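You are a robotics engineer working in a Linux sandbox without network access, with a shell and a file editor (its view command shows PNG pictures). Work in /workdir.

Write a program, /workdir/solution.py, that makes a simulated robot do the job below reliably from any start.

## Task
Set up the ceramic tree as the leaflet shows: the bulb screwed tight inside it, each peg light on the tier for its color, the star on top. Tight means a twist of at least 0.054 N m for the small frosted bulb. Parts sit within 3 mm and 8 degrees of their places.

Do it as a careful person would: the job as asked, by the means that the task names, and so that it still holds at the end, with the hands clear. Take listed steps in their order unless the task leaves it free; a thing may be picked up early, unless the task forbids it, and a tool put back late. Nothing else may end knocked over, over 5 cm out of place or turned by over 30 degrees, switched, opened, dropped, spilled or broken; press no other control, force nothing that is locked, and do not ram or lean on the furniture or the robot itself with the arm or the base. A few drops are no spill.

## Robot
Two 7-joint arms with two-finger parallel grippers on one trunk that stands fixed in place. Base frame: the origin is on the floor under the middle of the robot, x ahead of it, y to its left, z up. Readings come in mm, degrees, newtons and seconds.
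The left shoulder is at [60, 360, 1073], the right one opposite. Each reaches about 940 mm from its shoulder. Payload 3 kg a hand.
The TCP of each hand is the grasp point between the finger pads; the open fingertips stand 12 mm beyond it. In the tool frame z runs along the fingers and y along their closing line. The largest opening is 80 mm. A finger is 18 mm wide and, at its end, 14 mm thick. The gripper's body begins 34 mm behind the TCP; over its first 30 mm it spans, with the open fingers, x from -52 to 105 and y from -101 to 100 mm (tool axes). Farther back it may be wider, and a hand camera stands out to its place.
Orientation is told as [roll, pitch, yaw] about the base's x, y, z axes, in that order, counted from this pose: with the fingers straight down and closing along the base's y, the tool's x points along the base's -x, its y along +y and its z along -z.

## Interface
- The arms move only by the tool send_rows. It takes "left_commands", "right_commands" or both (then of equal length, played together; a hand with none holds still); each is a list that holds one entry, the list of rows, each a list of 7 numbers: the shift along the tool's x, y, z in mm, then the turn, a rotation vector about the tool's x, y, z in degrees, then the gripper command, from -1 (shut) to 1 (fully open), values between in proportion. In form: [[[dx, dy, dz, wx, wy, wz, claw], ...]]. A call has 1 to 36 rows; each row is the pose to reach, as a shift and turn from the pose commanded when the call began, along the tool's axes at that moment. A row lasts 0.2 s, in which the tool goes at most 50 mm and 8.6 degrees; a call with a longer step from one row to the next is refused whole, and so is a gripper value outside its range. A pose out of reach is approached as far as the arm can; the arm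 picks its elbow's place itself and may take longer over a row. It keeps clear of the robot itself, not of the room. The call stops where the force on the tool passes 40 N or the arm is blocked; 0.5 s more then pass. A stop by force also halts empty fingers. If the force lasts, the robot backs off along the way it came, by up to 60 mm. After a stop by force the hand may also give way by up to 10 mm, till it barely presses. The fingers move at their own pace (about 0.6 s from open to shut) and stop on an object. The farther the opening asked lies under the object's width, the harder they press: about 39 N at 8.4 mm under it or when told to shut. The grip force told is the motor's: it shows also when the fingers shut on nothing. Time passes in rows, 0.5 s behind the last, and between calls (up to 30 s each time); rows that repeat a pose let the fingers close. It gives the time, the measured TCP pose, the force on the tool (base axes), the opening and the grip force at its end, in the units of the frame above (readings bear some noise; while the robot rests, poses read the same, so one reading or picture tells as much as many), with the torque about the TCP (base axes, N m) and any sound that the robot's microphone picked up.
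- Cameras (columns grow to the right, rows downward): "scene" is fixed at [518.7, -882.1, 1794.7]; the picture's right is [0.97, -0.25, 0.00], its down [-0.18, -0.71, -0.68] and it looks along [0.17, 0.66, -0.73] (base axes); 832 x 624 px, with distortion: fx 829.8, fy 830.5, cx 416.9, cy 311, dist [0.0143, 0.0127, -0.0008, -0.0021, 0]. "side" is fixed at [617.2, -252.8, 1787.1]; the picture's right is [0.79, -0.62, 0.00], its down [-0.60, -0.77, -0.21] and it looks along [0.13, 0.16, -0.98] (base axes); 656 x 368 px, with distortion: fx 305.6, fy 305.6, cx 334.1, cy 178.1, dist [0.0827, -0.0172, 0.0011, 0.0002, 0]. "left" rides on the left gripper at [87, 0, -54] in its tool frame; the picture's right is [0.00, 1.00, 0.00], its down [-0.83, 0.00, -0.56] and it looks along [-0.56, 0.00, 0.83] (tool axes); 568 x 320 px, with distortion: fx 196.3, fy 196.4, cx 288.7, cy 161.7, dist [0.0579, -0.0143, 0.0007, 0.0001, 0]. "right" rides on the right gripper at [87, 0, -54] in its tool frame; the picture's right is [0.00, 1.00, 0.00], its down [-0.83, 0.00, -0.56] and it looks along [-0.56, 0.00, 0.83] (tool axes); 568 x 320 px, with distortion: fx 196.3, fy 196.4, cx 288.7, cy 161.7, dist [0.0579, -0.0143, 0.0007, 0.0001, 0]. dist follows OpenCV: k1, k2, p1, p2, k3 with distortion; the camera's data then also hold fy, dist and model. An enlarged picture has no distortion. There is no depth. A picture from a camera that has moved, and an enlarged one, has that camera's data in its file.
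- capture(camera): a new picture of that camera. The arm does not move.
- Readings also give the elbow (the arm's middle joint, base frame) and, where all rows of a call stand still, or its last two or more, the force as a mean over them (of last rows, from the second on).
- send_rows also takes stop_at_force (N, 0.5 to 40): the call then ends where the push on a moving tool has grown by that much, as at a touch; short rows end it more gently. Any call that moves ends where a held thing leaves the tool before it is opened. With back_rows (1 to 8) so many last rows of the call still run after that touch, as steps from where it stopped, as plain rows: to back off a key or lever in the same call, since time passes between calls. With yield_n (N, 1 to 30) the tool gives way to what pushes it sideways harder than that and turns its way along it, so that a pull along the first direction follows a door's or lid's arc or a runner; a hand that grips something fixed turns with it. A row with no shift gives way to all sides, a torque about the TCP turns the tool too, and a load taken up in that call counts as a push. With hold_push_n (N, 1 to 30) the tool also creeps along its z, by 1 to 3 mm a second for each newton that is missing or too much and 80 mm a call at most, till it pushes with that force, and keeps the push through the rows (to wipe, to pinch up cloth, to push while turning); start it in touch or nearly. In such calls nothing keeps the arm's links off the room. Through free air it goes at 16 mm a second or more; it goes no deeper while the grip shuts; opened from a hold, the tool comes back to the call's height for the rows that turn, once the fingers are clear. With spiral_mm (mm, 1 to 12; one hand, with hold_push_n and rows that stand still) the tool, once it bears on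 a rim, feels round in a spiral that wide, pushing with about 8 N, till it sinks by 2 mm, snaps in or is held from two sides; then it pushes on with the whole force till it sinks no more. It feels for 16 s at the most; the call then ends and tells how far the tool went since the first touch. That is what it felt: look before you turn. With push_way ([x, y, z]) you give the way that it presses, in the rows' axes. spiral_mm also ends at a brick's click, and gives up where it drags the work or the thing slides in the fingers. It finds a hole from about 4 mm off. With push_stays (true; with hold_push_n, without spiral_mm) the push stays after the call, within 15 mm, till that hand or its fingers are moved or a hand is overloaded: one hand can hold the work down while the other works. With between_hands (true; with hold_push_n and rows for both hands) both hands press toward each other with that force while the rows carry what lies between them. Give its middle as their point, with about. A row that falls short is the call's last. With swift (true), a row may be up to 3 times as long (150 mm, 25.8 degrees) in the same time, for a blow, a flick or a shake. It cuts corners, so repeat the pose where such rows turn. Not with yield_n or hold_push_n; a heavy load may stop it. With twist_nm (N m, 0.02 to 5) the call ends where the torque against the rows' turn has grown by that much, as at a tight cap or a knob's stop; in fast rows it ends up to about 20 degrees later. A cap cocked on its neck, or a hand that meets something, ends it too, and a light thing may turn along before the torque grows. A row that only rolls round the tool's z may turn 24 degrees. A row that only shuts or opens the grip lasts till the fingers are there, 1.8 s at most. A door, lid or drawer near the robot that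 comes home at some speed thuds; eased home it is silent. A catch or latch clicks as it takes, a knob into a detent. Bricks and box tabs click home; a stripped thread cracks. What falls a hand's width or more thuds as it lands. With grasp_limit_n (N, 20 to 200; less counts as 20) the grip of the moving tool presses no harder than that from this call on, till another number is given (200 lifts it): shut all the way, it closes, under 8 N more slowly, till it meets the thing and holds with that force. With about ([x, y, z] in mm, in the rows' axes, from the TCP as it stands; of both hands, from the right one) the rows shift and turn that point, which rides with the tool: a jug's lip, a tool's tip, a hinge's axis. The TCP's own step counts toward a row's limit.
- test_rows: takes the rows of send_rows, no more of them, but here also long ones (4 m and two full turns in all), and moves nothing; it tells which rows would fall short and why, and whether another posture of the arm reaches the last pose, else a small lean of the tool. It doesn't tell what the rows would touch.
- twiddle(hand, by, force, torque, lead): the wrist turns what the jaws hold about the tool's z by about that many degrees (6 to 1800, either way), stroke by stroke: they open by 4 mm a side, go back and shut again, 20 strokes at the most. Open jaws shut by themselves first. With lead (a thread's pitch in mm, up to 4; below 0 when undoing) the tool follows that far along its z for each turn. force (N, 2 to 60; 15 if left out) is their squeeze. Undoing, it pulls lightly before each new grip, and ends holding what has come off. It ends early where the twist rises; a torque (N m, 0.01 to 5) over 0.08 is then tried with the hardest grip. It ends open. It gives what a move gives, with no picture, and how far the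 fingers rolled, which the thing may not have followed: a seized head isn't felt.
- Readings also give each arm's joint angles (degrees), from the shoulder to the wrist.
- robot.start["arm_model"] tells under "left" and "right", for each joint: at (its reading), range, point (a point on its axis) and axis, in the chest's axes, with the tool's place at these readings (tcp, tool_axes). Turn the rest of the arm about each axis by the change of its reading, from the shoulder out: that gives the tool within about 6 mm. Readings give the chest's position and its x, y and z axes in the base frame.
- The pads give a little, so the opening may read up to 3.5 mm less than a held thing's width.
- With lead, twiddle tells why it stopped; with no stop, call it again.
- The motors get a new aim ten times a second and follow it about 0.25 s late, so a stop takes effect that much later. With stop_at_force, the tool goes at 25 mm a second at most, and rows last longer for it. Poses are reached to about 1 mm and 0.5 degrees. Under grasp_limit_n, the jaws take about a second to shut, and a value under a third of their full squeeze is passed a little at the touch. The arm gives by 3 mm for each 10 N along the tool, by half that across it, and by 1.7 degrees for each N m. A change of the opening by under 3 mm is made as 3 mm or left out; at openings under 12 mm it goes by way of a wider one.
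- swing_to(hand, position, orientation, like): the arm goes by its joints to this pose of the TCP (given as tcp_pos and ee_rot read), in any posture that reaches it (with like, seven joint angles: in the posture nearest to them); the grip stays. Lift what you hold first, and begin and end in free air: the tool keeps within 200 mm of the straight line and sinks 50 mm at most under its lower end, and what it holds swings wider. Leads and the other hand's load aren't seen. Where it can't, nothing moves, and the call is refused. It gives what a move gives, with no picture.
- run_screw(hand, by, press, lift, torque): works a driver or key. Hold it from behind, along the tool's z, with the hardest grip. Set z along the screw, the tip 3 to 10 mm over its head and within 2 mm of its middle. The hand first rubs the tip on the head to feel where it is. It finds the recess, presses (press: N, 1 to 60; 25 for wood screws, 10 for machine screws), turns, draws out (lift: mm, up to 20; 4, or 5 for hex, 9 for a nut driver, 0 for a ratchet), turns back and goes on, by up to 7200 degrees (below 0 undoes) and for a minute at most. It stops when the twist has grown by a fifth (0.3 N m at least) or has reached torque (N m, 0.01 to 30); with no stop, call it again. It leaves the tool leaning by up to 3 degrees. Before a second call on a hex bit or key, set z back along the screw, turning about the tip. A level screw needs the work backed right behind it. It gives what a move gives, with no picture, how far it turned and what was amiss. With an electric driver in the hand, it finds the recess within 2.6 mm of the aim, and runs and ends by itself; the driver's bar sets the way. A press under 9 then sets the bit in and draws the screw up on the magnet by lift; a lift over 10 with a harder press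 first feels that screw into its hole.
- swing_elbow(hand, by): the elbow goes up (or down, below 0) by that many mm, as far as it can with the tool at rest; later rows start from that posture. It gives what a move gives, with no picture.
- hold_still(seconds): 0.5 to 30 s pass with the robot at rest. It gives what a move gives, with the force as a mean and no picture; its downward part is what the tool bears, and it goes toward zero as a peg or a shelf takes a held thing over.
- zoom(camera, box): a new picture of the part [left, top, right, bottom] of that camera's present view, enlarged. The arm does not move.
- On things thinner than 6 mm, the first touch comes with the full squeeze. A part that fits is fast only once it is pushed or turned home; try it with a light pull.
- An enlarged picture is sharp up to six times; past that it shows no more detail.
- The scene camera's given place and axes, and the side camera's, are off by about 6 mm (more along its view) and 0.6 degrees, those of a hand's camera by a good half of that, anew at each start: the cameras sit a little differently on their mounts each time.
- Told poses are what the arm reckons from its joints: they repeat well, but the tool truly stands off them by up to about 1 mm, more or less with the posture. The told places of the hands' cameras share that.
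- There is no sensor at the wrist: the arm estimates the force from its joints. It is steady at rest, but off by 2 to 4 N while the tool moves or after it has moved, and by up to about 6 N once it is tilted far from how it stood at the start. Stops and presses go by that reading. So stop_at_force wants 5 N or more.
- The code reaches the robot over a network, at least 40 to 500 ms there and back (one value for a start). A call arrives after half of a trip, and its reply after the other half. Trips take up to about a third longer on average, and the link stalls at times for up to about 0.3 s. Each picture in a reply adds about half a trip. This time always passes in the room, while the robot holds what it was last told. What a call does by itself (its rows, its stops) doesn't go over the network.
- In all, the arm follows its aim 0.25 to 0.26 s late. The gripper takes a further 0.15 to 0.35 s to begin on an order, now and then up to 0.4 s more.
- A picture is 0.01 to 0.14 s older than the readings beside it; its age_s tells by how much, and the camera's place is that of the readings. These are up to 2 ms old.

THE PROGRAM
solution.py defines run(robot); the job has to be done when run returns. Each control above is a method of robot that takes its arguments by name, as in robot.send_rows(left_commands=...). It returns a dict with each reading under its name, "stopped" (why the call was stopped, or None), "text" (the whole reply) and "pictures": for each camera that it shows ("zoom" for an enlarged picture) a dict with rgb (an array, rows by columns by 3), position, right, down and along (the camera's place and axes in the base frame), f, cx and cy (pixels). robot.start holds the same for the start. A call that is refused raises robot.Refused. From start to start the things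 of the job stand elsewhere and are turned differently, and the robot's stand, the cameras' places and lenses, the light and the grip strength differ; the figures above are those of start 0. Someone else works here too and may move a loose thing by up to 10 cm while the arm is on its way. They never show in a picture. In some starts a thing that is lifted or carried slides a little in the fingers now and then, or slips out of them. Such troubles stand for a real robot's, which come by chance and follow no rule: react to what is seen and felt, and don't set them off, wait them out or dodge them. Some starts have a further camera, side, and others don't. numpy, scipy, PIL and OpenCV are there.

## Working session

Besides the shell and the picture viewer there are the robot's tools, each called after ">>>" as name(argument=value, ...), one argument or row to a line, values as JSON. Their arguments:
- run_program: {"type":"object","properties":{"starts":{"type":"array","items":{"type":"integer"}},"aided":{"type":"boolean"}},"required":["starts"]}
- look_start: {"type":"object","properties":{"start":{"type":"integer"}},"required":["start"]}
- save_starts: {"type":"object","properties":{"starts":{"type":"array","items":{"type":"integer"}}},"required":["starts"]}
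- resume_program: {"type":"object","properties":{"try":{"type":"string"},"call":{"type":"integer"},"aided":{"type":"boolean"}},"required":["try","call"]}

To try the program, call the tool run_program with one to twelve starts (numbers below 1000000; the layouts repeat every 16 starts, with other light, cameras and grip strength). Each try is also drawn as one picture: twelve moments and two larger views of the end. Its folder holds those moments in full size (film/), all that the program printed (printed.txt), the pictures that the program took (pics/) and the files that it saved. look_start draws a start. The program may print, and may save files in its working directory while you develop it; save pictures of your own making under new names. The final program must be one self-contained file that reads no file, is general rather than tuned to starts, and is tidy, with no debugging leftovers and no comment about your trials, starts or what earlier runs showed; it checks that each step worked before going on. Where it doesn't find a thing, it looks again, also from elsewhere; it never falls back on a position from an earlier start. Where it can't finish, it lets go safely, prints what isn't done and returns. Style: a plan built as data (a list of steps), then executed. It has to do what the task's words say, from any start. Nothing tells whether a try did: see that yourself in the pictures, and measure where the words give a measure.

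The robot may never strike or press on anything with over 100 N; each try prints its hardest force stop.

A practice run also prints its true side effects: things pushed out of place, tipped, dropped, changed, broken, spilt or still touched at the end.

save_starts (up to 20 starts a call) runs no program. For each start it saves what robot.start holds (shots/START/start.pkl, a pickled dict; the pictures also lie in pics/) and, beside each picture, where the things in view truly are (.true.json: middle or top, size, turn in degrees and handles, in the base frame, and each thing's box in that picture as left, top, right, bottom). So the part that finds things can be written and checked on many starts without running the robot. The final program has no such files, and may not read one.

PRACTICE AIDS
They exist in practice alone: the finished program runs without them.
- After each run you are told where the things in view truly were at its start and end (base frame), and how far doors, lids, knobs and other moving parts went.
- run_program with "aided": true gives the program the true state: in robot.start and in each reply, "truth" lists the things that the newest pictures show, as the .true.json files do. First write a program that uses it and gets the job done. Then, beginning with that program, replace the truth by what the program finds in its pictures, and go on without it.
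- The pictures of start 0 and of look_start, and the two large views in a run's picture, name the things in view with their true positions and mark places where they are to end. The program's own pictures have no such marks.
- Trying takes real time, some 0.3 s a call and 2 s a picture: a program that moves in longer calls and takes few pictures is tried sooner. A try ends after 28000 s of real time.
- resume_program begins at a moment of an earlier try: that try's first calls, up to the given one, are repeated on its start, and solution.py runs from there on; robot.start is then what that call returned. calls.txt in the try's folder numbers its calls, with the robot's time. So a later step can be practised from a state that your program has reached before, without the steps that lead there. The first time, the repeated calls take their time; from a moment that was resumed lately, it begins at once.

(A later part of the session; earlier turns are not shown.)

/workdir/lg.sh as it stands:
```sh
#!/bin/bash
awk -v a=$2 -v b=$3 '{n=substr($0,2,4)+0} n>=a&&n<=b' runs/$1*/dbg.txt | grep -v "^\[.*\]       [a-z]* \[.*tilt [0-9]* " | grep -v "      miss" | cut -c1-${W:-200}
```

```bash
cd /workdir && for r in runs/020*; do echo "== $r"; grep -E "HEIGHT_OVER" $r/dbg.txt | awk '{printf "%s ", $NF}'; echo; grep -E "WORLD|TROUBLE|SLIDE|END|REPLAN" $r/dbg.txt | sed -E 's/TROUBLE .*\| /TROUBLE /' | cut -c1-150 | head -24; done
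```

```text
== runs/020_start1696
3.156 5.712 5.525 5.373 2.542 5.845 5.512 6.048 5.394 10.002 5.696 5.302 6.425 6.890 8.254 
[  84  194.0]   WORLD small frosted bulb [596. 461. 762.] -> [596. 450. 761.] tcp dist 10
[ 100  228.8]   SLIDE bulb tool axes [ 1.  -2.3 -1.4] base [-2.3  1.7  0.2] tilt 1
[ 107  241.1]   WORLD small frosted bulb [673.  50. 822.] -> [671.  51. 818.] tcp dist 9
[ 117  328.8]   WORLD small frosted bulb [671.  51. 818.] -> [669.  51. 811.] tcp dist 8
[ 144  406.0] TROUBLE move:1010 the red part slipped out of the fingers
[ 248  633.3]   SLIDE red tool axes [ 1.  -2.3 -0.7] base [-2.4  1.   0.2] tilt 1
[ 357  844.4]   WORLD red peg light [717.  -8. 834.] -> [717.  -9. 830.] tcp dist 10
[ 450 1008.3] TROUBLE move:1010 the yellow part slipped out of the fingers
[ 508 1148.4]   SLIDE yellow tool axes [-1.1 -0.5  2.9] base [ 0.4  3.1 -0.6] tilt 6
[ 560 1241.0]   WORLD red peg light [642. 126. 835.] -> [644. 127. 830.] tcp dist 173
[ 560 1241.0]   WORLD red peg light [730. 101. 836.] -> [731. 101. 830.] tcp dist 174
[ 560 1241.0]   WORLD green ceramic tree [667.  52. 886.] -> [668.  54. 882.] tcp dist 103
[ 560 1241.0]   WORLD yellow peg light [629.  11. 880.] -> [629.  12. 876.] tcp dist 123
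[ 560 1241.0]   WORLD yellow peg light [708.  95. 881.] -> [710.  95. 876.] tcp dist 124
[ 560 1241.0]   WORLD yellow peg light [710.  13. 881.] -> [711.  14. 876.] tcp dist 124
[ 560 1241.0]   WORLD yellow peg light [626.  92. 880.] -> [628.  94. 876.] tcp dist 123
[ 560 1241.0]   WORLD blue peg light [686.  87. 925.] -> [688.  88. 920.] tcp dist 76
[ 603 1324.0]   WORLD blue peg light [631.  54. 924.] -> [631.  53. 920.] tcp dist 11
[ 618 1356.8]   SLIDE star tool axes [ 0.7 -2.7  0.1] base [-2.7  0.7 -0.1] tilt 0
[ 638 1400.1] END real 1473s cpu 37s
== runs/020_start1697
1.988 5.475 5.755 6.068 6.718 6.348 9.144 9.822 9.479 9.137 9.337 6.673 6.455 5.133 10.356 9.645 9.981 9.641 9.865 10.483 9.478 -1.154 10.871 9.922 10.212 9.535 9.574 10.984 11.017 9.199 
[  38   72.6] TROUBLE move:1010 the red part slipped out of the fingers
[  39   74.4]   WORLD red peg light [630. -29. 757.] -> [624. -17. 756.] tcp dist 75
[ 119  234.8] TROUBLE move:1012 the left arm was held up
[ 193  449.7]   WORLD small frosted bulb [639.  18. 818.] -> [640.  17. 811.] tcp dist 8
[ 274  591.5]   SLIDE red tool axes [-1.7 -1.7  1.3] base [ 2.2 -1.7 -0.4] tilt 0
[ 294  624.0]   SLIDE red tool axes [-2.4  0.5  1.8] base [ 2.1 -2.2 -0.5] tilt 0
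[ 372  749.0]   WORLD green ceramic tree [641.  19. 883.] -> [646.  16. 885.] tcp dist 62
[ 382  759.0]   WORLD red peg light [628.  94. 834.] -> [630.  93. 838.] tcp dist 84
[ 382  759.0]   WORLD red peg light [565.  28. 834.] -> [567.  27. 838.] tcp dist 74
[ 385  762.6] TROUBLE insert:1832 the yellow part does not go into its hole
[ 386  768.3]   WORLD green ceramic tree [646.  15. 885.] -> [641.  20. 882.] tcp dist 109
[ 386  768.3]   WORLD red peg light [713.  53. 831.] -> [709.  57. 830.] tcp dist 183
[ 386  768.3]   WORLD red peg light [631.  93. 838.] -> [626.  95. 830.] tcp dist 141
[ 386  768.3]   WORLD red peg light [567.  27. 838.] -> [564.  28. 830.] tcp dist 137
[ 386  768.3]   WORLD red peg light [700. -37. 828.] -> [698. -34. 830.] tcp dist 202
[ 478  917.2]   SLIDE yellow tool axes [ 2.6 -1.9 -0.8] base [-1.   3.1 -0.5] tilt 1
[ 479  919.9]   SLIDE yellow tool axes [-3.2  2.6  0.9] base [ 1.5 -3.9  0.6] tilt 1
[ 482  922.3]   WORLD green ceramic tree [641.  20. 882.] -> [639.  17. 884.] tcp dist 63
[ 482  922.3]   WORLD red peg light [709.  57. 830.] -> [708.  56. 834.] tcp dist 76
[ 482  922.3]   WORLD red peg light [626.  95. 830.] -> [624.  93. 833.] tcp dist 89
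[ 485  926.0]   WORLD red peg light [709.  56. 831.] -> [708.  54. 835.] tcp dist 74
[ 485  926.0]   WORLD red peg light [626.  94. 831.] -> [625.  92. 835.] tcp dist 86
[ 487  927.4]   WORLD green ceramic tree [639.  17. 884.] -> [638.  13. 885.] tcp dist 63
[ 489  930.2]   WORLD green ceramic tree [638.  13. 885.] -> [640.  17. 883.] tcp dist 60
== runs/020_start1698
2.018 5.808 5.791 5.047 6.213 10.849 10.908 11.023 10.878 10.947 10.809 10.951 10.995 10.902 10.980 10.771 10.982 8.613 7.102 9.450 5.873 10.689 8.580 7.210 
[ 113  281.3]   WORLD small frosted bulb [749.  90. 818.] -> [748.  92. 811.] tcp dist 8
[ 260  553.8]   SLIDE red tool axes [1.  2.3 1. ] base [ 2.4 -0.1 -1.3] tilt 0
[ 263  557.1]   WORLD green ceramic tree [753.  92. 883.] -> [755.  96. 884.] tcp dist 91
[ 265  558.9]   WORLD green ceramic tree [755.  96. 884.] -> [752.  92. 882.] tcp dist 91
[ 268  562.3]   WORLD green ceramic tree [752.  92. 882.] -> [754.  96. 884.] tcp dist 92
[ 270  564.0]   WORLD green ceramic tree [754.  96. 884.] -> [751.  92. 882.] tcp dist 92
[ 273  567.6]   WORLD green ceramic tree [751.  92. 882.] -> [754.  97. 885.] tcp dist 89
[ 275  569.4]   WORLD green ceramic tree [754.  97. 885.] -> [751.  92. 882.] tcp dist 89
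[ 278  573.0]   WORLD green ceramic tree [751.  92. 882.] -> [754.  97. 885.] tcp dist 93
[ 280  574.8]   WORLD green ceramic tree [754.  97. 885.] -> [751.  92. 882.] tcp dist 94
[ 283  578.5]   WORLD green ceramic tree [751.  92. 882.] -> [754.  95. 884.] tcp dist 87
[ 285  580.0]   WORLD green ceramic tree [754.  95. 884.] -> [751.  92. 882.] tcp dist 87
[ 285  580.0] TROUBLE insert:1832 the red part does not go into its hole
[ 323  673.3]   SLIDE red tool axes [-1.7 -1.8 -0. ] base [-2.2 -1.   0.8] tilt 2
[ 327  679.6]   WORLD green ceramic tree [751.  92. 882.] -> [753.  95. 884.] tcp dist 92
[ 329  681.2]   WORLD green ceramic tree [753.  95. 884.] -> [751.  92. 882.] tcp dist 92
[ 332  684.7]   WORLD green ceramic tree [751.  92. 882.] -> [753.  95. 884.] tcp dist 94
[ 334  686.5]   WORLD green ceramic tree [753.  95. 884.] -> [751.  92. 882.] tcp dist 93
[ 337  689.9]   WORLD green ceramic tree [751.  92. 882.] -> [754.  95. 884.] tcp dist 90
[ 339  691.5]   WORLD green ceramic tree [754.  95. 884.] -> [751.  92. 882.] tcp dist 89
[ 343  696.1]   WORLD green ceramic tree [751.  92. 882.] -> [754.  97. 885.] tcp dist 95
[ 345  697.9]   WORLD green ceramic tree [754.  97. 885.] -> [751.  92. 882.] tcp dist 95
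[ 348  701.5]   WORLD green ceramic tree [751.  92. 882.] -> [754.  96. 884.] tcp dist 88
[ 350  703.3]   WORLD green ceramic tree [754.  96. 884.] -> [751.  92. 882.] tcp dist 89
== runs/020_start1700
0.061 5.978 6.637 5.542 6.430 5.505 5.174 8.444 5.847 9.414 9.167 9.298 2.569 6.282 5.467 6.984 7.144 
[  93  250.2]   WORLD small frosted bulb [672.  18. 820.] -> [670.  17. 811.] tcp dist 9
[  98  268.6]   WORLD white tree stand [670.  18. 775.] -> [673.  21. 774.] tcp dist 39
[  98  268.6]   WORLD small frosted bulb [670.  17. 811.] -> [673.  21. 811.] tcp dist 3
[ 354  708.1]   WORLD red peg light [746.  -9. 830.] -> [745.  -8. 834.] tcp dist 74
[ 354  708.1]   WORLD red peg light [668. -57. 830.] -> [667. -55. 834.] tcp dist 84
[ 358  712.9]   WORLD red peg light [668. -57. 831.] -> [667. -55. 835.] tcp dist 85
[ 361  716.3]   WORLD red peg light [667. -55. 835.] -> [668. -56. 831.] tcp dist 82
[ 366  721.4]   WORLD red peg light [744.  -7. 837.] -> [745.  -8. 833.] tcp dist 71
[ 366  721.4]   WORLD red peg light [665. -54. 837.] -> [667. -55. 833.] tcp dist 82
[ 366  721.4]   WORLD green ceramic tree [670.  26. 885.] -> [673.  22. 883.] tcp dist 58
[ 368  723.0]   WORLD red peg light [745.  -8. 833.] -> [743.  -7. 837.] tcp dist 73
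[ 368  723.0]   WORLD red peg light [667. -55. 833.] -> [665. -53. 837.] tcp dist 83
[ 368  723.0]   WORLD green ceramic tree [673.  22. 883.] -> [670.  26. 885.] tcp dist 61
[ 371  726.4]   WORLD red peg light [665. -53. 837.] -> [665. -55. 832.] tcp dist 84
[ 371  726.4]   WORLD green ceramic tree [670.  26. 885.] -> [672.  22. 883.] tcp dist 60
[ 373  728.1]   WORLD red peg light [744.  -8. 834.] -> [744. -10. 830.] tcp dist 71
[ 374  730.3]   WORLD yellow peg light [709. -22. 885.] -> [708. -25. 876.] tcp dist 15
[ 488  928.2] END real 1181s cpu 24s
== runs/020_start1701
1.578 6.497 6.865 6.236 6.305 6.308 7.291 5.999 11.137 11.073 10.308 9.234 9.110 4.114 8.930 7.247 6.736 9.040 6.825 6.661 7.243 
[  88  186.7]   WORLD small frosted bulb [602. 198. 761.] -> [606. 204. 761.] tcp dist 8
[ 124  318.9]   WORLD small frosted bulb [770. 111. 818.] -> [768. 112. 811.] tcp dist 8
[ 129  336.9]   WORLD small frosted bulb [768. 112. 811.] -> [774. 117. 811.] tcp dist 6
[ 129  336.9]   WORLD white tree stand [770. 111. 775.] -> [774. 117. 774.] tcp dist 39
[ 227  501.6]   SLIDE tree tool axes [-1.5  0.1  5.1] base [-1.2 -1.  -5.1] tilt 0
[ 331  665.4]   WORLD green ceramic tree [773. 118. 883.] -> [773. 113. 884.] tcp dist 66
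[ 331  665.4]   WORLD red peg light [827.  60. 830.] -> [825.  56. 830.] tcp dist 132
[ 331  665.4]   WORLD red peg light [763. 194. 831.] -> [766. 192. 836.] tcp dist 84
[ 331  665.4]   WORLD red peg light [844. 150. 831.] -> [845. 145. 835.] tcp dist 80
[ 333  668.2]   WORLD red peg light [766. 192. 836.] -> [764. 193. 832.] tcp dist 82
[ 333  668.2]   WORLD red peg light [845. 145. 835.] -> [845. 148. 831.] tcp dist 76
[ 335  669.7]   WORLD red peg light [764. 193. 832.] -> [764. 191. 836.] tcp dist 81
[ 337  671.1]   WORLD green ceramic tree [773. 113. 884.] -> [772. 109. 885.] tcp dist 64
[ 337  671.1]   WORLD red peg light [736.  47. 830.] -> [735.  44. 827.] tcp dist 156
[ 337  671.1]   WORLD red peg light [764. 191. 836.] -> [763. 190. 840.] tcp dist 82
[ 339  673.9]   WORLD green ceramic tree [772. 109. 885.] -> [774. 113. 884.] tcp dist 64
[ 339  673.9]   WORLD red peg light [763. 190. 840.] -> [764. 191. 836.] tcp dist 81
[ 339  673.9]   WORLD red peg light [844. 145. 837.] -> [844. 147. 833.] tcp dist 76
[ 341  675.5]   WORLD green ceramic tree [774. 113. 884.] -> [772. 109. 885.] tcp dist 66
[ 341  675.5]   WORLD red peg light [844. 147. 833.] -> [844. 145. 837.] tcp dist 76
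[ 343  677.1]   WORLD green ceramic tree [772. 109. 885.] -> [770. 104. 887.] tcp dist 65
[ 343  677.1]   WORLD red peg light [736.  46. 829.] -> [734.  42. 824.] tcp dist 157
[ 343  677.1]   WORLD red peg light [697. 129. 833.] -> [696. 125. 835.] tcp dist 134
[ 343  677.1]   WORLD red peg light [764. 190. 839.] -> [763. 187. 846.] tcp dist 81
== runs/020_start1704
2.334 5.464 6.835 6.041 6.408 9.439 10.901 9.385 11.045 9.184 6.356 5.820 6.471 10.204 10.394 9.980 11.152 10.998 10.891 8.599 4.192 6.480 5.393 8.885 6.980 5.467 7.538 
[  80  170.5]   WORLD small frosted bulb [649. 127. 770.] -> [647. 132. 770.] tcp dist 22
[ 117  319.7]   WORLD small frosted bulb [710.  -3. 818.] -> [710.  -4. 811.] tcp dist 8
[ 260  628.9]   SLIDE red tool axes [ 2.9 -0.4 -0.7] base [ 0.1  2.9 -0.9] tilt 1
[ 261  632.6]   SLIDE red tool axes [-3.4  0.5  0.1] base [ 0.  -3.   1.7] tilt 1
[ 267  640.9]   WORLD green ceramic tree [710.  -5. 883.] -> [709.  -9. 884.] tcp dist 86
[ 275  651.1]   WORLD small frosted bulb [710.  -4. 811.] -> [709.  -9. 811.] tcp dist 89
[ 275  651.1]   WORLD white tree stand [710.  -3. 774.] -> [709.  -9. 774.] tcp dist 113
[ 287  667.6]   WORLD small frosted bulb [709.  -9. 811.] -> [708. -17. 811.] tcp dist 89
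[ 287  667.6]   WORLD white tree stand [709.  -9. 774.] -> [708. -17. 774.] tcp dist 111
[ 287  667.6]   WORLD green ceramic tree [708. -12. 883.] -> [707. -19. 882.] tcp dist 86
[ 290  672.3] TROUBLE insert:1832 the red part does not go into its hole
[ 295  694.9]   WORLD red peg light [ 730. -214.  790.] -> [ 726. -211.  783.] tcp dist 16
[ 337  785.6]   SLIDE red tool axes [-2.6 -0.  -0.2] base [ 2.2 -0.3  1.3] tilt 2
[ 400  902.5]   WORLD red peg light [695.  60. 830.] -> [698.  58. 835.] tcp dist 66
[ 400  902.5]   WORLD red peg light [777.  18. 830.] -> [779.  15. 833.] tcp dist 101
[ 400  902.5]   WORLD green ceramic tree [709. -18. 883.] -> [710. -23. 884.] tcp dist 67
[ 403  907.1]   WORLD red peg light [698.  58. 835.] -> [696.  59. 831.] tcp dist 65
[ 403  907.1]   WORLD green ceramic tree [710. -23. 884.] -> [709. -19. 883.] tcp dist 65
[ 405  909.4]   WORLD red peg light [696.  59. 831.] -> [696.  57. 835.] tcp dist 65
[ 407  911.5]   WORLD red peg light [696.  57. 835.] -> [698.  56. 839.] tcp dist 65
[ 407  911.5]   WORLD red peg light [778.  17. 830.] -> [779.  14. 834.] tcp dist 102
[ 408  913.8]   WORLD red peg light [698.  56. 839.] -> [697.  58. 834.] tcp dist 65
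[ 410  916.0]   WORLD red peg light [697.  58. 834.] -> [697.  56. 838.] tcp dist 64
[ 412  918.1]   WORLD red peg light [763. -75. 829.] -> [766. -77. 826.] tcp dist 146
== runs/020_start1705
2.647 6.368 6.634 5.711 5.077 7.784 5.882 9.028 8.862 8.814 2.772 8.553 7.211 6.287 11.313 5.546 6.202 10.583 11.599 11.188 12.761 13.346 8.445 
[  92  195.9]   WORLD small frosted bulb [594. 422. 763.] -> [594. 427. 761.] tcp dist 10
[  93  198.1]   WORLD small frosted bulb [594. 427. 761.] -> [593. 423. 761.] tcp dist 59
[ 106  226.8]   SLIDE bulb tool axes [-1.  -0.2  3.6] base [ 0.7 -3.2 -1.8] tilt 1
[ 115  239.4]   WORLD small frosted bulb [632. -13. 822.] -> [630. -11. 818.] tcp dist 10
[ 123  314.7]   WORLD small frosted bulb [630. -11. 818.] -> [630. -10. 811.] tcp dist 9
[ 128  333.7]   WORLD white tree stand [630. -11. 774.] -> [635.  -9. 774.] tcp dist 40
[ 128  333.7]   WORLD small frosted bulb [630. -10. 811.] -> [635.  -9. 811.] tcp dist 7
[ 183  450.0] TROUBLE move:1012 the right arm was held up
[ 233  550.2] TROUBLE move:1010 the red part slipped out of the fingers
[ 409  907.5]   WORLD green ceramic tree [634.  -9. 883.] -> [635. -13. 884.] tcp dist 64
[ 419  920.1]   WORLD red peg light [620.  67. 833.] -> [620.  65. 837.] tcp dist 67
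[ 419  920.1]   WORLD red peg light [557.  -1. 831.] -> [559.  -3. 834.] tcp dist 99
[ 420  922.1]   WORLD red peg light [620.  65. 837.] -> [621.  67. 833.] tcp dist 66
[ 422  924.2]   WORLD green ceramic tree [636. -12. 883.] -> [636. -16. 884.] tcp dist 63
[ 422  924.2]   WORLD red peg light [621.  67. 833.] -> [621.  65. 837.] tcp dist 68
[ 428  932.9]   WORLD yellow peg light [618.  44. 885.] -> [617.  46. 877.] tcp dist 16
[ 477 1021.4] TROUBLE move:1010 the yellow part slipped out of the fingers
[ 572 1221.2]   SLIDE blue tool axes [ 0.4 -2.5 -0.4] base [-1.   2.4  0.2] tilt 1
[ 573 1224.8]   SLIDE blue tool axes [-0.2  2.7  0.6] base [ 1.2 -2.5 -0.5] tilt 1
[ 581 1235.3]   WORLD yellow peg light [614.  45. 876.] -> [618.  46. 876.] tcp dist 83
[ 581 1235.3]   WORLD yellow peg light [581. -30. 877.] -> [581. -26. 876.] tcp dist 112
[ 581 1235.3]   WORLD red peg light [711.   8. 830.] -> [713.   3. 830.] tcp dist 111
[ 581 1235.3]   WORLD red peg light [563.  22. 830.] -> [567.  26. 830.] tcp dist 146
[ 581 1235.3]   WORLD red peg light [675. -76. 831.] -> [671. -78. 830.] tcp dist 136
== runs/020_start1706
2.681 6.530 6.015 9.150 7.350 5.351 6.134 5.552 6.065 9.051 9.265 9.059 9.650 3.677 11.112 9.445 9.016 11.198 11.128 11.128 8.691 6.127 10.158 6.341 
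[ 104  215.0]   SLIDE bulb tool axes [ 1.9 -1.1 -1.5] base [-0.4  2.6 -0.6] tilt 1
[ 105  218.3]   SLIDE bulb tool axes [-2.2  0.3  1.6] base [-0.3 -2.6  0.8] tilt 0
[ 111  226.5]   WORLD small frosted bulb [720.  78. 822.] -> [719.  80. 818.] tcp dist 7
[ 119  300.9]   WORLD small frosted bulb [719.  80. 818.] -> [718.  80. 811.] tcp dist 7
[ 124  319.4]   WORLD white tree stand [719.  80. 775.] -> [724.  85. 774.] tcp dist 41
[ 124  319.4]   WORLD small frosted bulb [718.  80. 811.] -> [724.  85. 811.] tcp dist 7
[ 336  676.8]   WORLD red peg light [659. 128. 831.] -> [659. 125. 834.] tcp dist 75
[ 346  688.8]   WORLD red peg light [659. 123. 837.] -> [660. 126. 834.] tcp dist 73
[ 346  688.8]   WORLD red peg light [745. 156. 837.] -> [746. 158. 833.] tcp dist 83
[ 346  688.8]   WORLD green ceramic tree [726.  79. 885.] -> [726.  83. 884.] tcp dist 59
[ 348  690.7]   WORLD red peg light [746. 158. 833.] -> [746. 156. 837.] tcp dist 85
[ 348  690.7]   WORLD green ceramic tree [726.  83. 884.] -> [727.  79. 885.] tcp dist 62
[ 355  698.7]   WORLD red peg light [660. 126. 834.] -> [661. 123. 840.] tcp dist 77
[ 355  698.7]   WORLD red peg light [746. 157. 834.] -> [748. 155. 839.] tcp dist 87
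[ 355  698.7]   WORLD green ceramic tree [726.  82. 884.] -> [728.  77. 885.] tcp dist 63
[ 359  703.9]   WORLD red peg light [661. 123. 840.] -> [661. 125. 836.] tcp dist 69
[ 360  706.2]   WORLD yellow peg light [700. 126. 885.] -> [702. 131. 882.] tcp dist 11
[ 361  708.4]   WORLD red peg light [663. 127. 838.] -> [662. 130. 830.] tcp dist 116
[ 361  708.4]   WORLD red peg light [665.  35. 833.] -> [662.  38. 830.] tcp dist 158
[ 361  708.4]   WORLD red peg light [748. 156. 836.] -> [749. 158. 830.] tcp dist 124
[ 361  708.4]   WORLD red peg light [753.   9. 827.] -> [750.  11. 830.] tcp dist 184
[ 361  708.4]   WORLD green ceramic tree [727.  80. 884.] -> [725.  86. 882.] tcp dist 90
[ 361  708.4]   WORLD yellow peg light [755.  28. 875.] -> [752.  33. 876.] tcp dist 143
[ 361  708.4]   WORLD yellow peg light [676.  51. 878.] -> [673.  58. 876.] tcp dist 112
== runs/020_start1707
1.671 5.814 8.806 6.718 5.104 5.828 6.330 5.325 8.484 9.277 10.286 8.903 9.237 8.870 8.272 8.599 5.867 8.873 6.515 7.297 7.178 
[  40   87.1]   WORLD small frosted bulb [643.  -1. 764.] -> [643.  -6. 761.] tcp dist 8
[  41   89.3]   WORLD small frosted bulb [643.  -6. 761.] -> [643. -16. 761.] tcp dist 61
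[  62  132.7]   WORLD small frosted bulb [643. -16. 761.] -> [666.  52. 761.] tcp dist 124
[  63  132.7] TROUBLE locate:1703 the bulb part is not where it was
[ 133  287.7]   WORLD small frosted bulb [761.  87. 821.] -> [759.  89. 818.] tcp dist 9
[ 141  363.5]   WORLD small frosted bulb [759.  89. 818.] -> [758.  90. 811.] tcp dist 8
[ 146  382.8]   WORLD white tree stand [759.  89. 776.] -> [762.  93. 774.] tcp dist 40
[ 146  382.8]   WORLD small frosted bulb [758.  90. 811.] -> [762.  93. 811.] tcp dist 6
[ 204  500.1]   SLIDE red tool axes [-2.6  1.3  1. ] base [ 2.3 -2.   0.3] tilt 1
[ 350  762.5]   SLIDE yellow tool axes [ 1.9 -1.9 -0.8] base [-1.6  2.3 -0.2] tilt 0
[ 351  766.1]   SLIDE yellow tool axes [-1.7  1.8  0.3] base [ 1.6 -1.9  0.6] tilt 1
[ 353  768.2]   WORLD red peg light [720. 158. 830.] -> [721. 157. 834.] tcp dist 76
[ 354  770.4]   WORLD green ceramic tree [763.  90. 884.] -> [764.  94. 883.] tcp dist 60
[ 356  772.7]   WORLD green ceramic tree [764.  94. 883.] -> [763.  90. 884.] tcp dist 62
[ 363  781.2]   WORLD red peg light [721. 158. 831.] -> [720. 156. 835.] tcp dist 77
[ 363  781.2]   WORLD green ceramic tree [764.  93. 883.] -> [763.  89. 884.] tcp dist 62
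[ 367  787.0]   WORLD red peg light [722. 157. 832.] -> [721. 155. 836.] tcp dist 72
[ 367  787.0]   WORLD red peg light [813. 150. 832.] -> [812. 149. 836.] tcp dist 82
[ 374  795.5]   WORLD red peg light [722. 157. 833.] -> [721. 153. 839.] tcp dist 73
[ 374  795.5]   WORLD red peg light [813. 149. 833.] -> [812. 146. 839.] tcp dist 82
[ 374  795.5]   WORLD green ceramic tree [763.  89. 884.] -> [762.  84. 885.] tcp dist 62
[ 375  797.8]   WORLD red peg light [721. 153. 839.] -> [723. 156. 835.] tcp dist 71
[ 375  797.8]   WORLD red peg light [812. 146. 839.] -> [814. 148. 835.] tcp dist 81
[ 375  797.8]   WORLD green ceramic tree [762.  84. 885.] -> [764.  88. 884.] tcp dist 60
== runs/020_start1709
1.937 6.313 6.479 5.685 6.595 5.958 5.413 5.743 7.034 6.250 6.473 5.782 6.445 6.652 
[  70  128.8]   WORLD small frosted bulb [603. -22. 764.] -> [601. -24. 761.] tcp dist 6
[ 103  263.4]   WORLD small frosted bulb [770.  82. 818.] -> [770.  82. 811.] tcp dist 12
[ 305  621.7]   SLIDE tree tool axes [ 0.3 -0.8  3.8] base [-0.6  0.6 -3.8] tilt 0
[ 446  853.3]   SLIDE star tool axes [-2.6 -0.9 -0.1] base [-2.6 -0.8 -0.6] tilt 0
[ 447  856.1]   SLIDE star tool axes [ 2.6  1.2 -0.1] base [2.7 0.6 0.8] tilt 0
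[ 453  864.3]   WORLD gold tree star [ 776.   84. 1011.] -> [ 202. -208.  151.] tcp dist 1023
[ 454  866.4]   WORLD gold tree star [ 202. -208.  151.] -> [  46. -302.   24.] tcp dist 1176
[ 459  875.9] TROUBLE confirm:1863 the star part is not in its seat
[ 488  928.6] TROUBLE mount:1999 no loose star part is in sight
[ 517  984.4] TROUBLE mount:1999 no loose star part is in sight
[ 548 1042.5] TROUBLE mount:1999 no loose star part is in sight
[ 577 1097.7] TROUBLE mount:1999 no loose star part is in sight
[ 608 1155.9] TROUBLE mount:1999 no loose star part is in sight
[ 637 1211.0] TROUBLE mount:1999 no loose star part is in sight
[ 668 1269.1] TROUBLE mount:1999 no loose star part is in sight
[ 697 1324.9] TROUBLE mount:1999 no loose star part is in sight
[ 728 1383.3] TROUBLE mount:1999 no loose star part is in sight
[ 757 1439.4] TROUBLE mount:1999 no loose star part is in sight
[ 760 1448.0] END real 1471s cpu 70s
== runs/020_start1710
2.673 6.378 8.441 6.243 8.574 6.079 6.561 6.609 11.025 11.021 10.650 11.072 11.148 10.096 10.007 2.768 10.106 9.042 10.009 9.601 9.272 10.251 5.450 6.461 9.646 11.604 11.796 5.947 5.413 7.430 
[ 136  283.8]   SLIDE bulb tool axes [ 0.7 -1.8 -1.7] base [-2.5  0.6  0.5] tilt 1
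[ 143  293.8]   WORLD small frosted bulb [742.  60. 822.] -> [739.  61. 818.] tcp dist 8
[ 151  372.5]   WORLD small frosted bulb [739.  61. 818.] -> [738.  62. 811.] tcp dist 8
[ 156  391.2]   WORLD white tree stand [739.  61. 774.] -> [743.  66. 774.] tcp dist 42
[ 156  391.2]   WORLD small frosted bulb [738.  62. 811.] -> [743.  66. 811.] tcp dist 8
[ 255  555.2]   SLIDE red tool axes [ 0.2 -2.5 -0.6] base [-2.3  1.2  0.4] tilt 0
[ 256  558.0]   SLIDE red tool axes [-0.4  3.5  1. ] base [ 3.1 -1.9 -0.7] tilt 0
[ 352  706.0]   SLIDE yellow tool axes [ 0.2 -2.6 -0.5] base [-2.4  1.   0.3] tilt 2
[ 353  708.8]   SLIDE yellow tool axes [-0.5  3.3  0.9] base [ 3.  -1.6 -0.4] tilt 1
[ 378  734.4] TROUBLE insert:1832 the yellow part does not go into its hole
[ 411  804.5]   SLIDE yellow tool axes [-0.1 -2.8 -0.2] base [-2.5  1.4  0.3] tilt 2
[ 412  807.3]   SLIDE yellow tool axes [-0.7  3.3  0.6] base [ 2.5 -2.4 -0.1] tilt 1
[ 424  818.9]   WORLD red peg light [773. 139. 830.] -> [777. 137. 832.] tcp dist 69
[ 424  818.9]   WORLD red peg light [822.  61. 831.] -> [821.  57. 831.] tcp dist 111
[ 471  885.3]   WORLD red peg light [709. 134. 831.] -> [711. 133. 835.] tcp dist 68
[ 472  887.3]   WORLD red peg light [711. 133. 835.] -> [712. 135. 831.] tcp dist 66
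[ 474  888.9]   WORLD red peg light [712. 135. 831.] -> [711. 133. 835.] tcp dist 67
[ 481  895.6]   WORLD green ceramic tree [746.  64. 882.] -> [748.  60. 884.] tcp dist 64
[ 485  900.1] TROUBLE insert:1832 the yellow part does not go into its hole
[ 486  905.6]   WORLD green ceramic tree [748.  60. 884.] -> [746.  64. 882.] tcp dist 108
[ 486  905.6]   WORLD red peg light [713. 133. 835.] -> [711. 134. 830.] tcp dist 128
[ 528  977.3]   WORLD red peg light [668.  54. 830.] -> [667.  59. 830.] tcp dist 105
[ 656 1179.2] END real 1343s cpu 31s
== runs/020_start1711
1.319 6.354 6.333 10.844 9.836 10.684 10.466 10.160 5.961 9.795 10.099 6.171 5.814 9.595 9.906 9.126 9.692 9.017 8.510 8.499 9.216 10.863 11.017 11.282 11.027 11.066 10.981 9.673 10.690 11.500 7.477 6.513 
[  43   85.7]   WORLD red peg light [599.  -1. 774.] -> [599.  -2. 769.] tcp dist 12
[  67  128.9]   WORLD yellow peg light [679. -57. 769.] -> [720. -41. 756.] tcp dist 106
[  67  128.9]   WORLD blue peg light [651. -56. 769.] -> [678. -57. 756.] tcp dist 71
[  71  139.8]   WORLD red peg light [ 620. -359.  760.] -> [ 616. -360.  756.] tcp dist 13
[ 105  212.0]   WORLD red peg light [ 600. -399.  759.] -> [ 589. -398.  756.] tcp dist 17
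[ 124  253.6] TROUBLE set_down:1807 the stand part did not go all the way down
[ 186  390.3] TROUBLE move:1010 the blue part slipped out of the fingers
[ 259  547.1]   WORLD small frosted bulb [567. 237. 761.] -> [566. 233. 761.] tcp dist 5
[ 295  679.5]   WORLD small frosted bulb [729.  40. 818.] -> [728.  40. 811.] tcp dist 9
[ 300  698.6]   WORLD white tree stand [728.  40. 775.] -> [733.  44. 774.] tcp dist 41
[ 300  698.6]   WORLD small frosted bulb [728.  40. 811.] -> [733.  44. 811.] tcp dist 7
[ 383  856.6]   SLIDE red tool axes [-2.1  1.3  0.7] base [ 1.6 -2.   0.3] tilt 1
[ 400  876.9]   WORLD green ceramic tree [732.  43. 882.] -> [732.  39. 884.] tcp dist 86
[ 408  885.6]   WORLD green ceramic tree [732.  42. 883.] -> [731.  38. 883.] tcp dist 85
[ 411  889.6] TROUBLE insert:1832 the red part does not go into its hole
[ 450  976.6] TROUBLE move:1010 the red part slipped out of the fingers
[ 527 1111.2]   WORLD white tree stand [733.  40. 774.] -> [732.  34. 774.] tcp dist 109
[ 527 1111.2]   WORLD small frosted bulb [733.  40. 811.] -> [732.  34. 811.] tcp dist 87
[ 527 1111.2]   WORLD green ceramic tree [731.  38. 883.] -> [730.  33. 883.] tcp dist 84
[ 538 1125.4] REPLAN
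[ 601 1235.4]   WORLD red peg light [680.  91. 833.] -> [684.  91. 838.] tcp dist 69
[ 601 1235.4]   WORLD green ceramic tree [732.  31. 883.] -> [735.  27. 885.] tcp dist 62
[ 602 1238.0]   WORLD red peg light [684.  91. 838.] -> [683.  92. 834.] tcp dist 67
[ 607 1243.7]   WORLD red peg light [683.  91. 837.] -> [682.  92. 833.] tcp dist 68
```

```bash
cd /workdir && W=210 ./lg.sh 020_start1698 245 290
```

```text
[ 245  514.9]   fit sits_well red [245] q 0.96 moved [-0.6  0.4  1. ] turn [-1.  -1.2 -0.4] ERR [0.4 0.6 1.9] tilt 1.7/0
[ 246  520.7]      send_rows r [ 490.7 -450.4 1101.6] [0. 0. 0.] w 23.5 F [-0.4  0.4 -1.6] Tz -0.05   
[ 247  525.4]      swing_to r [ 490.1 -450.4 1103.1] [0.2 0.  0.2] w 23.5 F [-1.8 -1.3 -0.3] Tz 0.1 {'hand': 'right', 'position': [489.7, -449.8, 1103.1], 'orientation': [0, 0, 0], 'like': [-0.7, -20.6, -10.2, 
[ 248  525.4] MOVE left red seat up [ 577.6 -223.9  776.6] [  0. -26. -75.] -> [791.2 166.5 838.5] [   0.2  -25.9 -103.3] cost 0.50 skew 0.0 w 11.6
[ 249  531.4]      send_rows l [ 567.1 -190.9  850.5] [  0.1 -26.1 -75. ] w 23.5 F [0.1 0.  0.5] Tz -0.14   
[ 250  531.4]   fit locate red [250] q 0.97 moved [-0.4  0.2 -0.6] turn [0. 0. 0.] ERR [ 1.5  0.5 -0.2] tilt 0.0/0
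[ 251  533.4]      send_rows l [ 573.8 -213.4  798.8] [  0.1 -26.1 -75. ] w 23.5 F [-2.1  0.4  0.5] Tz -0.01   
[ 252  533.4]   fit locate red [250, 252] q 0.97 moved [ 0.1 -0.4 -0.3] turn [0. 0. 0.] ERR [ 1.6  0.2 -0.5] tilt 0.0/0
[ 253  535.4]      send_rows l [ 577.1 -224.   775.6] [  0. -26. -75.] w 23.5 F [-1.  -1.2  2.3] Tz -0.07   
[ 254  537.6]      send_rows l [ 577.  -224.   775.7] [  0. -26. -75.] w 11.5 F [-1.1 -1.2  2.4] Tz -0.08 {'grasp_limit_n': 20}  
[ 255  540.0]      send_rows l [ 576.4 -224.1  821.8] [  0. -26. -75.] w 11.5 F [-1.3  0.2  2. ] Tz -0.15   
[ 256  547.9]      send_rows l [ 792.6  176.7 1080.3] [   0.   -26.2 -102.5] w 11.5 F [ 0.5 -1.5  0.3] Tz -0.25   
[ 257  551.1]      send_rows l [796.1 184.2 912.2] [  -0.1  -26.2 -103.5] w 11.5 F [-0.7 -0.2  1.8] Tz -0.06   
[ 258  551.1]   fit check_load red [258] q 0.80 moved [-0.5 -0.4 -0.1] turn [0.7 2.5 0. ] ERR [ 1.8 -0.6 -1.4] tilt 2.5/3
[ 259  551.1]   fit locate tree [259] q 0.97 moved [ 1.2 -0.3 -1.2] turn [-0.1  0.1  0.1] ERR [ 2.2  0.5 -0.8] tilt 0.1/0 yaw 7.8/8.0
[ 260  553.8]   SLIDE red tool axes [1.  2.3 1. ] base [ 2.4 -0.1 -1.3] tilt 0
[ 260  553.8]      send_rows l [792.6 167.  849.6] [   3.   -26.3 -104.7] w 11.5 F [-1.3 -0.3  1. ] Tz 0.03   
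[ 261  553.8]   fit check_load red [261] q 0.87 moved [0.  0.1 0. ] turn [-0.   0.5  0. ] ERR [ 1.9  0.2 -0.9] tilt 0.5/0
[ 261  553.8]   fit locate tree [259, 261] q 0.94 moved [ 0.   0.2 -0.5] turn [ 0.1 -0.   0. ] ERR [ 2.2  0.7 -1.3] tilt 0.1/0 yaw 7.9/8.0
[ 262  555.3]      send_rows l [792.5 167.  849.6] [   3.2  -25.8 -104.7] w 11.5 F [-1.5 -0.1  1.9] Tz -0.04   
[ 263  557.1]   WORLD green ceramic tree [753.  92. 883.] -> [755.  96. 884.] tcp dist 91
[ 263  557.1]      send_rows l [794.1 167.7 845. ] [   3.5  -25.7 -104.8] w 11.5 F [-1.2  1.5  5.7] Tz -0.12   
[ 264  557.1]   fit height_over red [264] q 0.80 moved [-0.   0.3  0.1] turn [-0.2  0.1 -0.1] ERR [ 1.4  0.3 -1.5] tilt 0.3/1
[ 264  557.1]   fit height_over tree [264] q 0.96 moved [2.1 3.8 2.3] turn [-2.9  2.  -0.9] ERR [ 2.   1.5 -1. ] tilt 3.5/3 yaw 6.9/7.0
[ 264  557.1]    HEIGHT_OVER 10.849
[ 265  558.9]   WORLD green ceramic tree [755.  96. 884.] -> [752.  92. 882.] tcp dist 91
[ 265  558.9]      send_rows l [790.8 166.4 846.8] [   3.5  -25.7 -104.7] w 11.5 F [-0.2  1.9  0.2] Tz -0.09   
[ 266  558.9]   fit check_load red [266] q 0.83 moved [0.2 0.6 0.1] turn [ 0.6 -0.9  0.2] ERR [ 2.2  0.5 -1.5] tilt 1.4/1
[ 266  558.9]   fit locate tree [266] q 0.88 moved [-0.7  0.1  0.4] turn [-0.1  0.  -1. ] ERR [ 1.5  0.8 -0.8] tilt 0.1/0 yaw 6.9/7.0
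[ 267  560.3]      send_rows l [793.2 168.1 850.7] [   2.7  -26.9 -105.3] w 11.5 F [ 0.3 -0.2 -0.3] Tz -0.15   
[ 268  562.3]   WORLD green ceramic tree [752.  92. 882.] -> [754.  96. 884.] tcp dist 92
[ 268  562.3]      send_rows l [794.2 168.9 845.1] [   3.1  -26.7 -105.8] w 11.5 F [-0.1  0.9  4.5] Tz 0.03   
[ 269  562.3]   fit height_over red [269] q 0.79 moved [-0.1 -0.1  0. ] turn [-0.   0.5 -0.1] ERR [ 1.3 -0.2 -1.5] tilt 0.2/1
[ 269  562.3]   fit height_over tree [269] q 0.96 moved [1.9 3.9 1.5] turn [-2.8  1.5 -0.4] ERR [ 1.8  1.6 -1.4] tilt 3.2/3 yaw 6.5/6.0
[ 269  562.3]    HEIGHT_OVER 10.908
[ 270  564.0]   WORLD green ceramic tree [754.  96. 884.] -> [751.  92. 882.] tcp dist 92
[ 270  564.0]      send_rows l [791.2 166.7 847.4] [   2.4  -27.2 -105.6] w 11.3 F [0.2 0.4 0. ] Tz -0.27   
[ 271  564.0]   fit check_load red [271] q 0.82 moved [0.  0.  0.1] turn [ 0.2 -0.1 -0.1] ERR [ 1.7  0.5 -1. ] tilt 0.2/1
[ 271  564.0]   fit locate tree [271] q 0.90 moved [-0.2  0.  -0.3] turn [-0.1  0.  -0.4] ERR [ 2.3  0.9 -1.1] tilt 0.1/0 yaw 6.4/6.0
[ 272  565.6]      send_rows l [793.1 163.4 850.5] [   3.   -26.7 -105.9] w 11.3 F [-0.1 -0.4  0.5] Tz -0.15   
[ 273  567.6]   WORLD green ceramic tree [751.  92. 882.] -> [754.  97. 885.] tcp dist 89
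[ 273  567.6]      send_rows l [794.5 165.1 844.9] [   3.3  -26.7 -105.9] w 11.3 F [-1.1  0.   4.7] Tz -0.21   
[ 274  567.6]   fit height_over red [274] q 0.80 moved [0. 0. 0.] turn [-0.3 -0.   0. ] ERR [ 1.6  0.  -1.3] tilt 0.9/1
[ 274  567.6]   fit height_over tree [274] q 0.91 moved [2.4 4.1 2.2] turn [-3.1  1.6  0. ] ERR [ 2.2  1.  -1.9] tilt 3.6/4 yaw 6.4/6.0
[ 274  567.6]    HEIGHT_OVER 11.023
[ 275  569.4]   WORLD green ceramic tree [754.  97. 885.] -> [751.  92. 882.] tcp dist 89
[ 275  569.4]      send_rows l [791.3 163.4 846.9] [   2.1  -27.5 -105.9] w 11.3 F [0.6 1.2 0.8] Tz -0.18   
[ 276  569.4]   fit check_load red [276] q 0.88 moved [-0.1 -0.6 -0. ] turn [-0.7 -0.   0. ] ERR [ 1.4 -0.5 -1.3] tilt 1.3/1
[ 276  569.4]   fit locate tree [276] q 0.93 moved [ 0.2 -0.3  0.3] turn [-0.   0.   0.1] ERR [ 2.5  0.6 -0.8] tilt 0.2/0 yaw 6.6/6.0
[ 277  571.0]      send_rows l [794.5 169.  850.8] [   2.3  -26.2 -105.4] w 11.3 F [ 0.7  0.5 -1.2] Tz -0.3   
[ 278  573.0]   WORLD green ceramic tree [751.  92. 882.] -> [754.  97. 885.] tcp dist 93
[ 278  573.0]      send_rows l [794.7 170.1 844.4] [   2.6  -26.2 -105.6] w 11.3 F [-0.1  1.8  4.9] Tz -0.08   
[ 279  573.0]   fit height_over red [279] q 0.80 moved [ 0.   0.2 -0. ] turn [0.2 0.2 0. ] ERR [ 1.5  0.  -0.9] tilt 0.2/1
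[ 279  573.0]   fit height_over tree [279] q 0.98 moved [2.1 5.2 2. ] turn [-3.2  1.8 -0.2] ERR [ 2.2  1.8 -1.9] tilt 3.8/4 yaw 6.3/6.0
[ 279  573.0]    HEIGHT_OVER 10.878
[ 280  574.8]   WORLD green ceramic tree [754.  97. 885.] -> [751.  92. 882.] tcp dist 94
[ 280  574.8]      send_rows l [793.7 168.1 848. ] [   2.5  -26.2 -105.5] w 11.3 F [-0.1  0.9  0.4] Tz -0.19   
[ 281  574.8]   fit check_load red [281] q 0.89 moved [ 0.1  0.6 -0. ] turn [ 0.7 -0.3  0.1] ERR [ 1.8 -0.  -1.3] tilt 0.8/1
[ 281  574.8]   fit locate tree [281] q 0.88 moved [-0.1  0.  -0. ] turn [-0.1 -0.  -0.1] ERR [ 2.4  0.6 -0.8] tilt 0.2/0 yaw 6.5/6.0
[ 282  576.4]      send_rows l [791.7 162.6 851. ] [   2.2  -27.6 -106. ] w 11.3 F [0.1 0.9 1.2] Tz -0.14   
[ 283  578.5]   WORLD green ceramic tree [751.  92. 882.] -> [754.  95. 884.] tcp dist 87
[ 283  578.5]      send_rows l [792.8 163.1 845.5] [   2.5  -27.5 -106. ] w 11.3 F [-0.1  1.7  4.5] Tz -0.24   
[ 284  578.5]   fit height_over red [284] q 0.78 moved [ 0.  -0.1  0. ] turn [-0.2  0.1  0.2] ERR [ 1.8 -0.2 -1.7] tilt 0.8/1
[ 284  578.5]   fit height_over tree [284] q 0.91 moved [1.6 3.3 1.3] turn [-2.   1.6 -0.5] ERR [ 1.6  1.6 -1.5] tilt 2.7/3 yaw 6.0/6.0
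[ 284  578.5]    HEIGHT_OVER 10.947
[ 285  580.0]   WORLD green ceramic tree [754.  95. 884.] -> [751.  92. 882.] tcp dist 87
[ 285  580.0]      send_rows l [791.1 161.5 847.4] [   2.6  -27.1 -106.1] w 11.3 F [ 0.4 -1.7  0.1] Tz -0.18   
[ 285  580.0] TROUBLE run:2126 | <lambda>:2101 | mount:2001 | <genexpr>:2001 | transfer:1888 | place:1896 | insert:1832 the red part does not go into its hole
[ 286  585.6]      send_rows l [795.1 185.  911.5] [   2.7  -26.3 -104.1] w 11.3 F [-0.4  1.4  0.2] Tz -0.17   
[ 287  593.5]      send_rows l [ 602.3 -215.1 1030.1] [  -0.3  -26.  -104.8] w 11.3 F [0.3 0.2 0.9] Tz -0.16   
[ 288  596.5]      send_rows l [ 601.8 -215.3  821.3] [  -0.3  -25.9 -104.8] w 11.3 F [-1.1 -0.8 -0.6] Tz -0.04   
[ 289  597.6]      send_rows l [ 601.8 -215.3  821.4] [  -0.3  -25.9 -104.8] w 11.3 F [-1.4 -0.7 -0.7] Tz -0.03   
[ 290  602.9]      send_rows l [ 601.2 -215.1  776. ] [   0.3  -26.  -105.1] w 11.3 F [ 1.3  0.  -0.7] Tz -0.14 {'stop_at_force': 7}  
```

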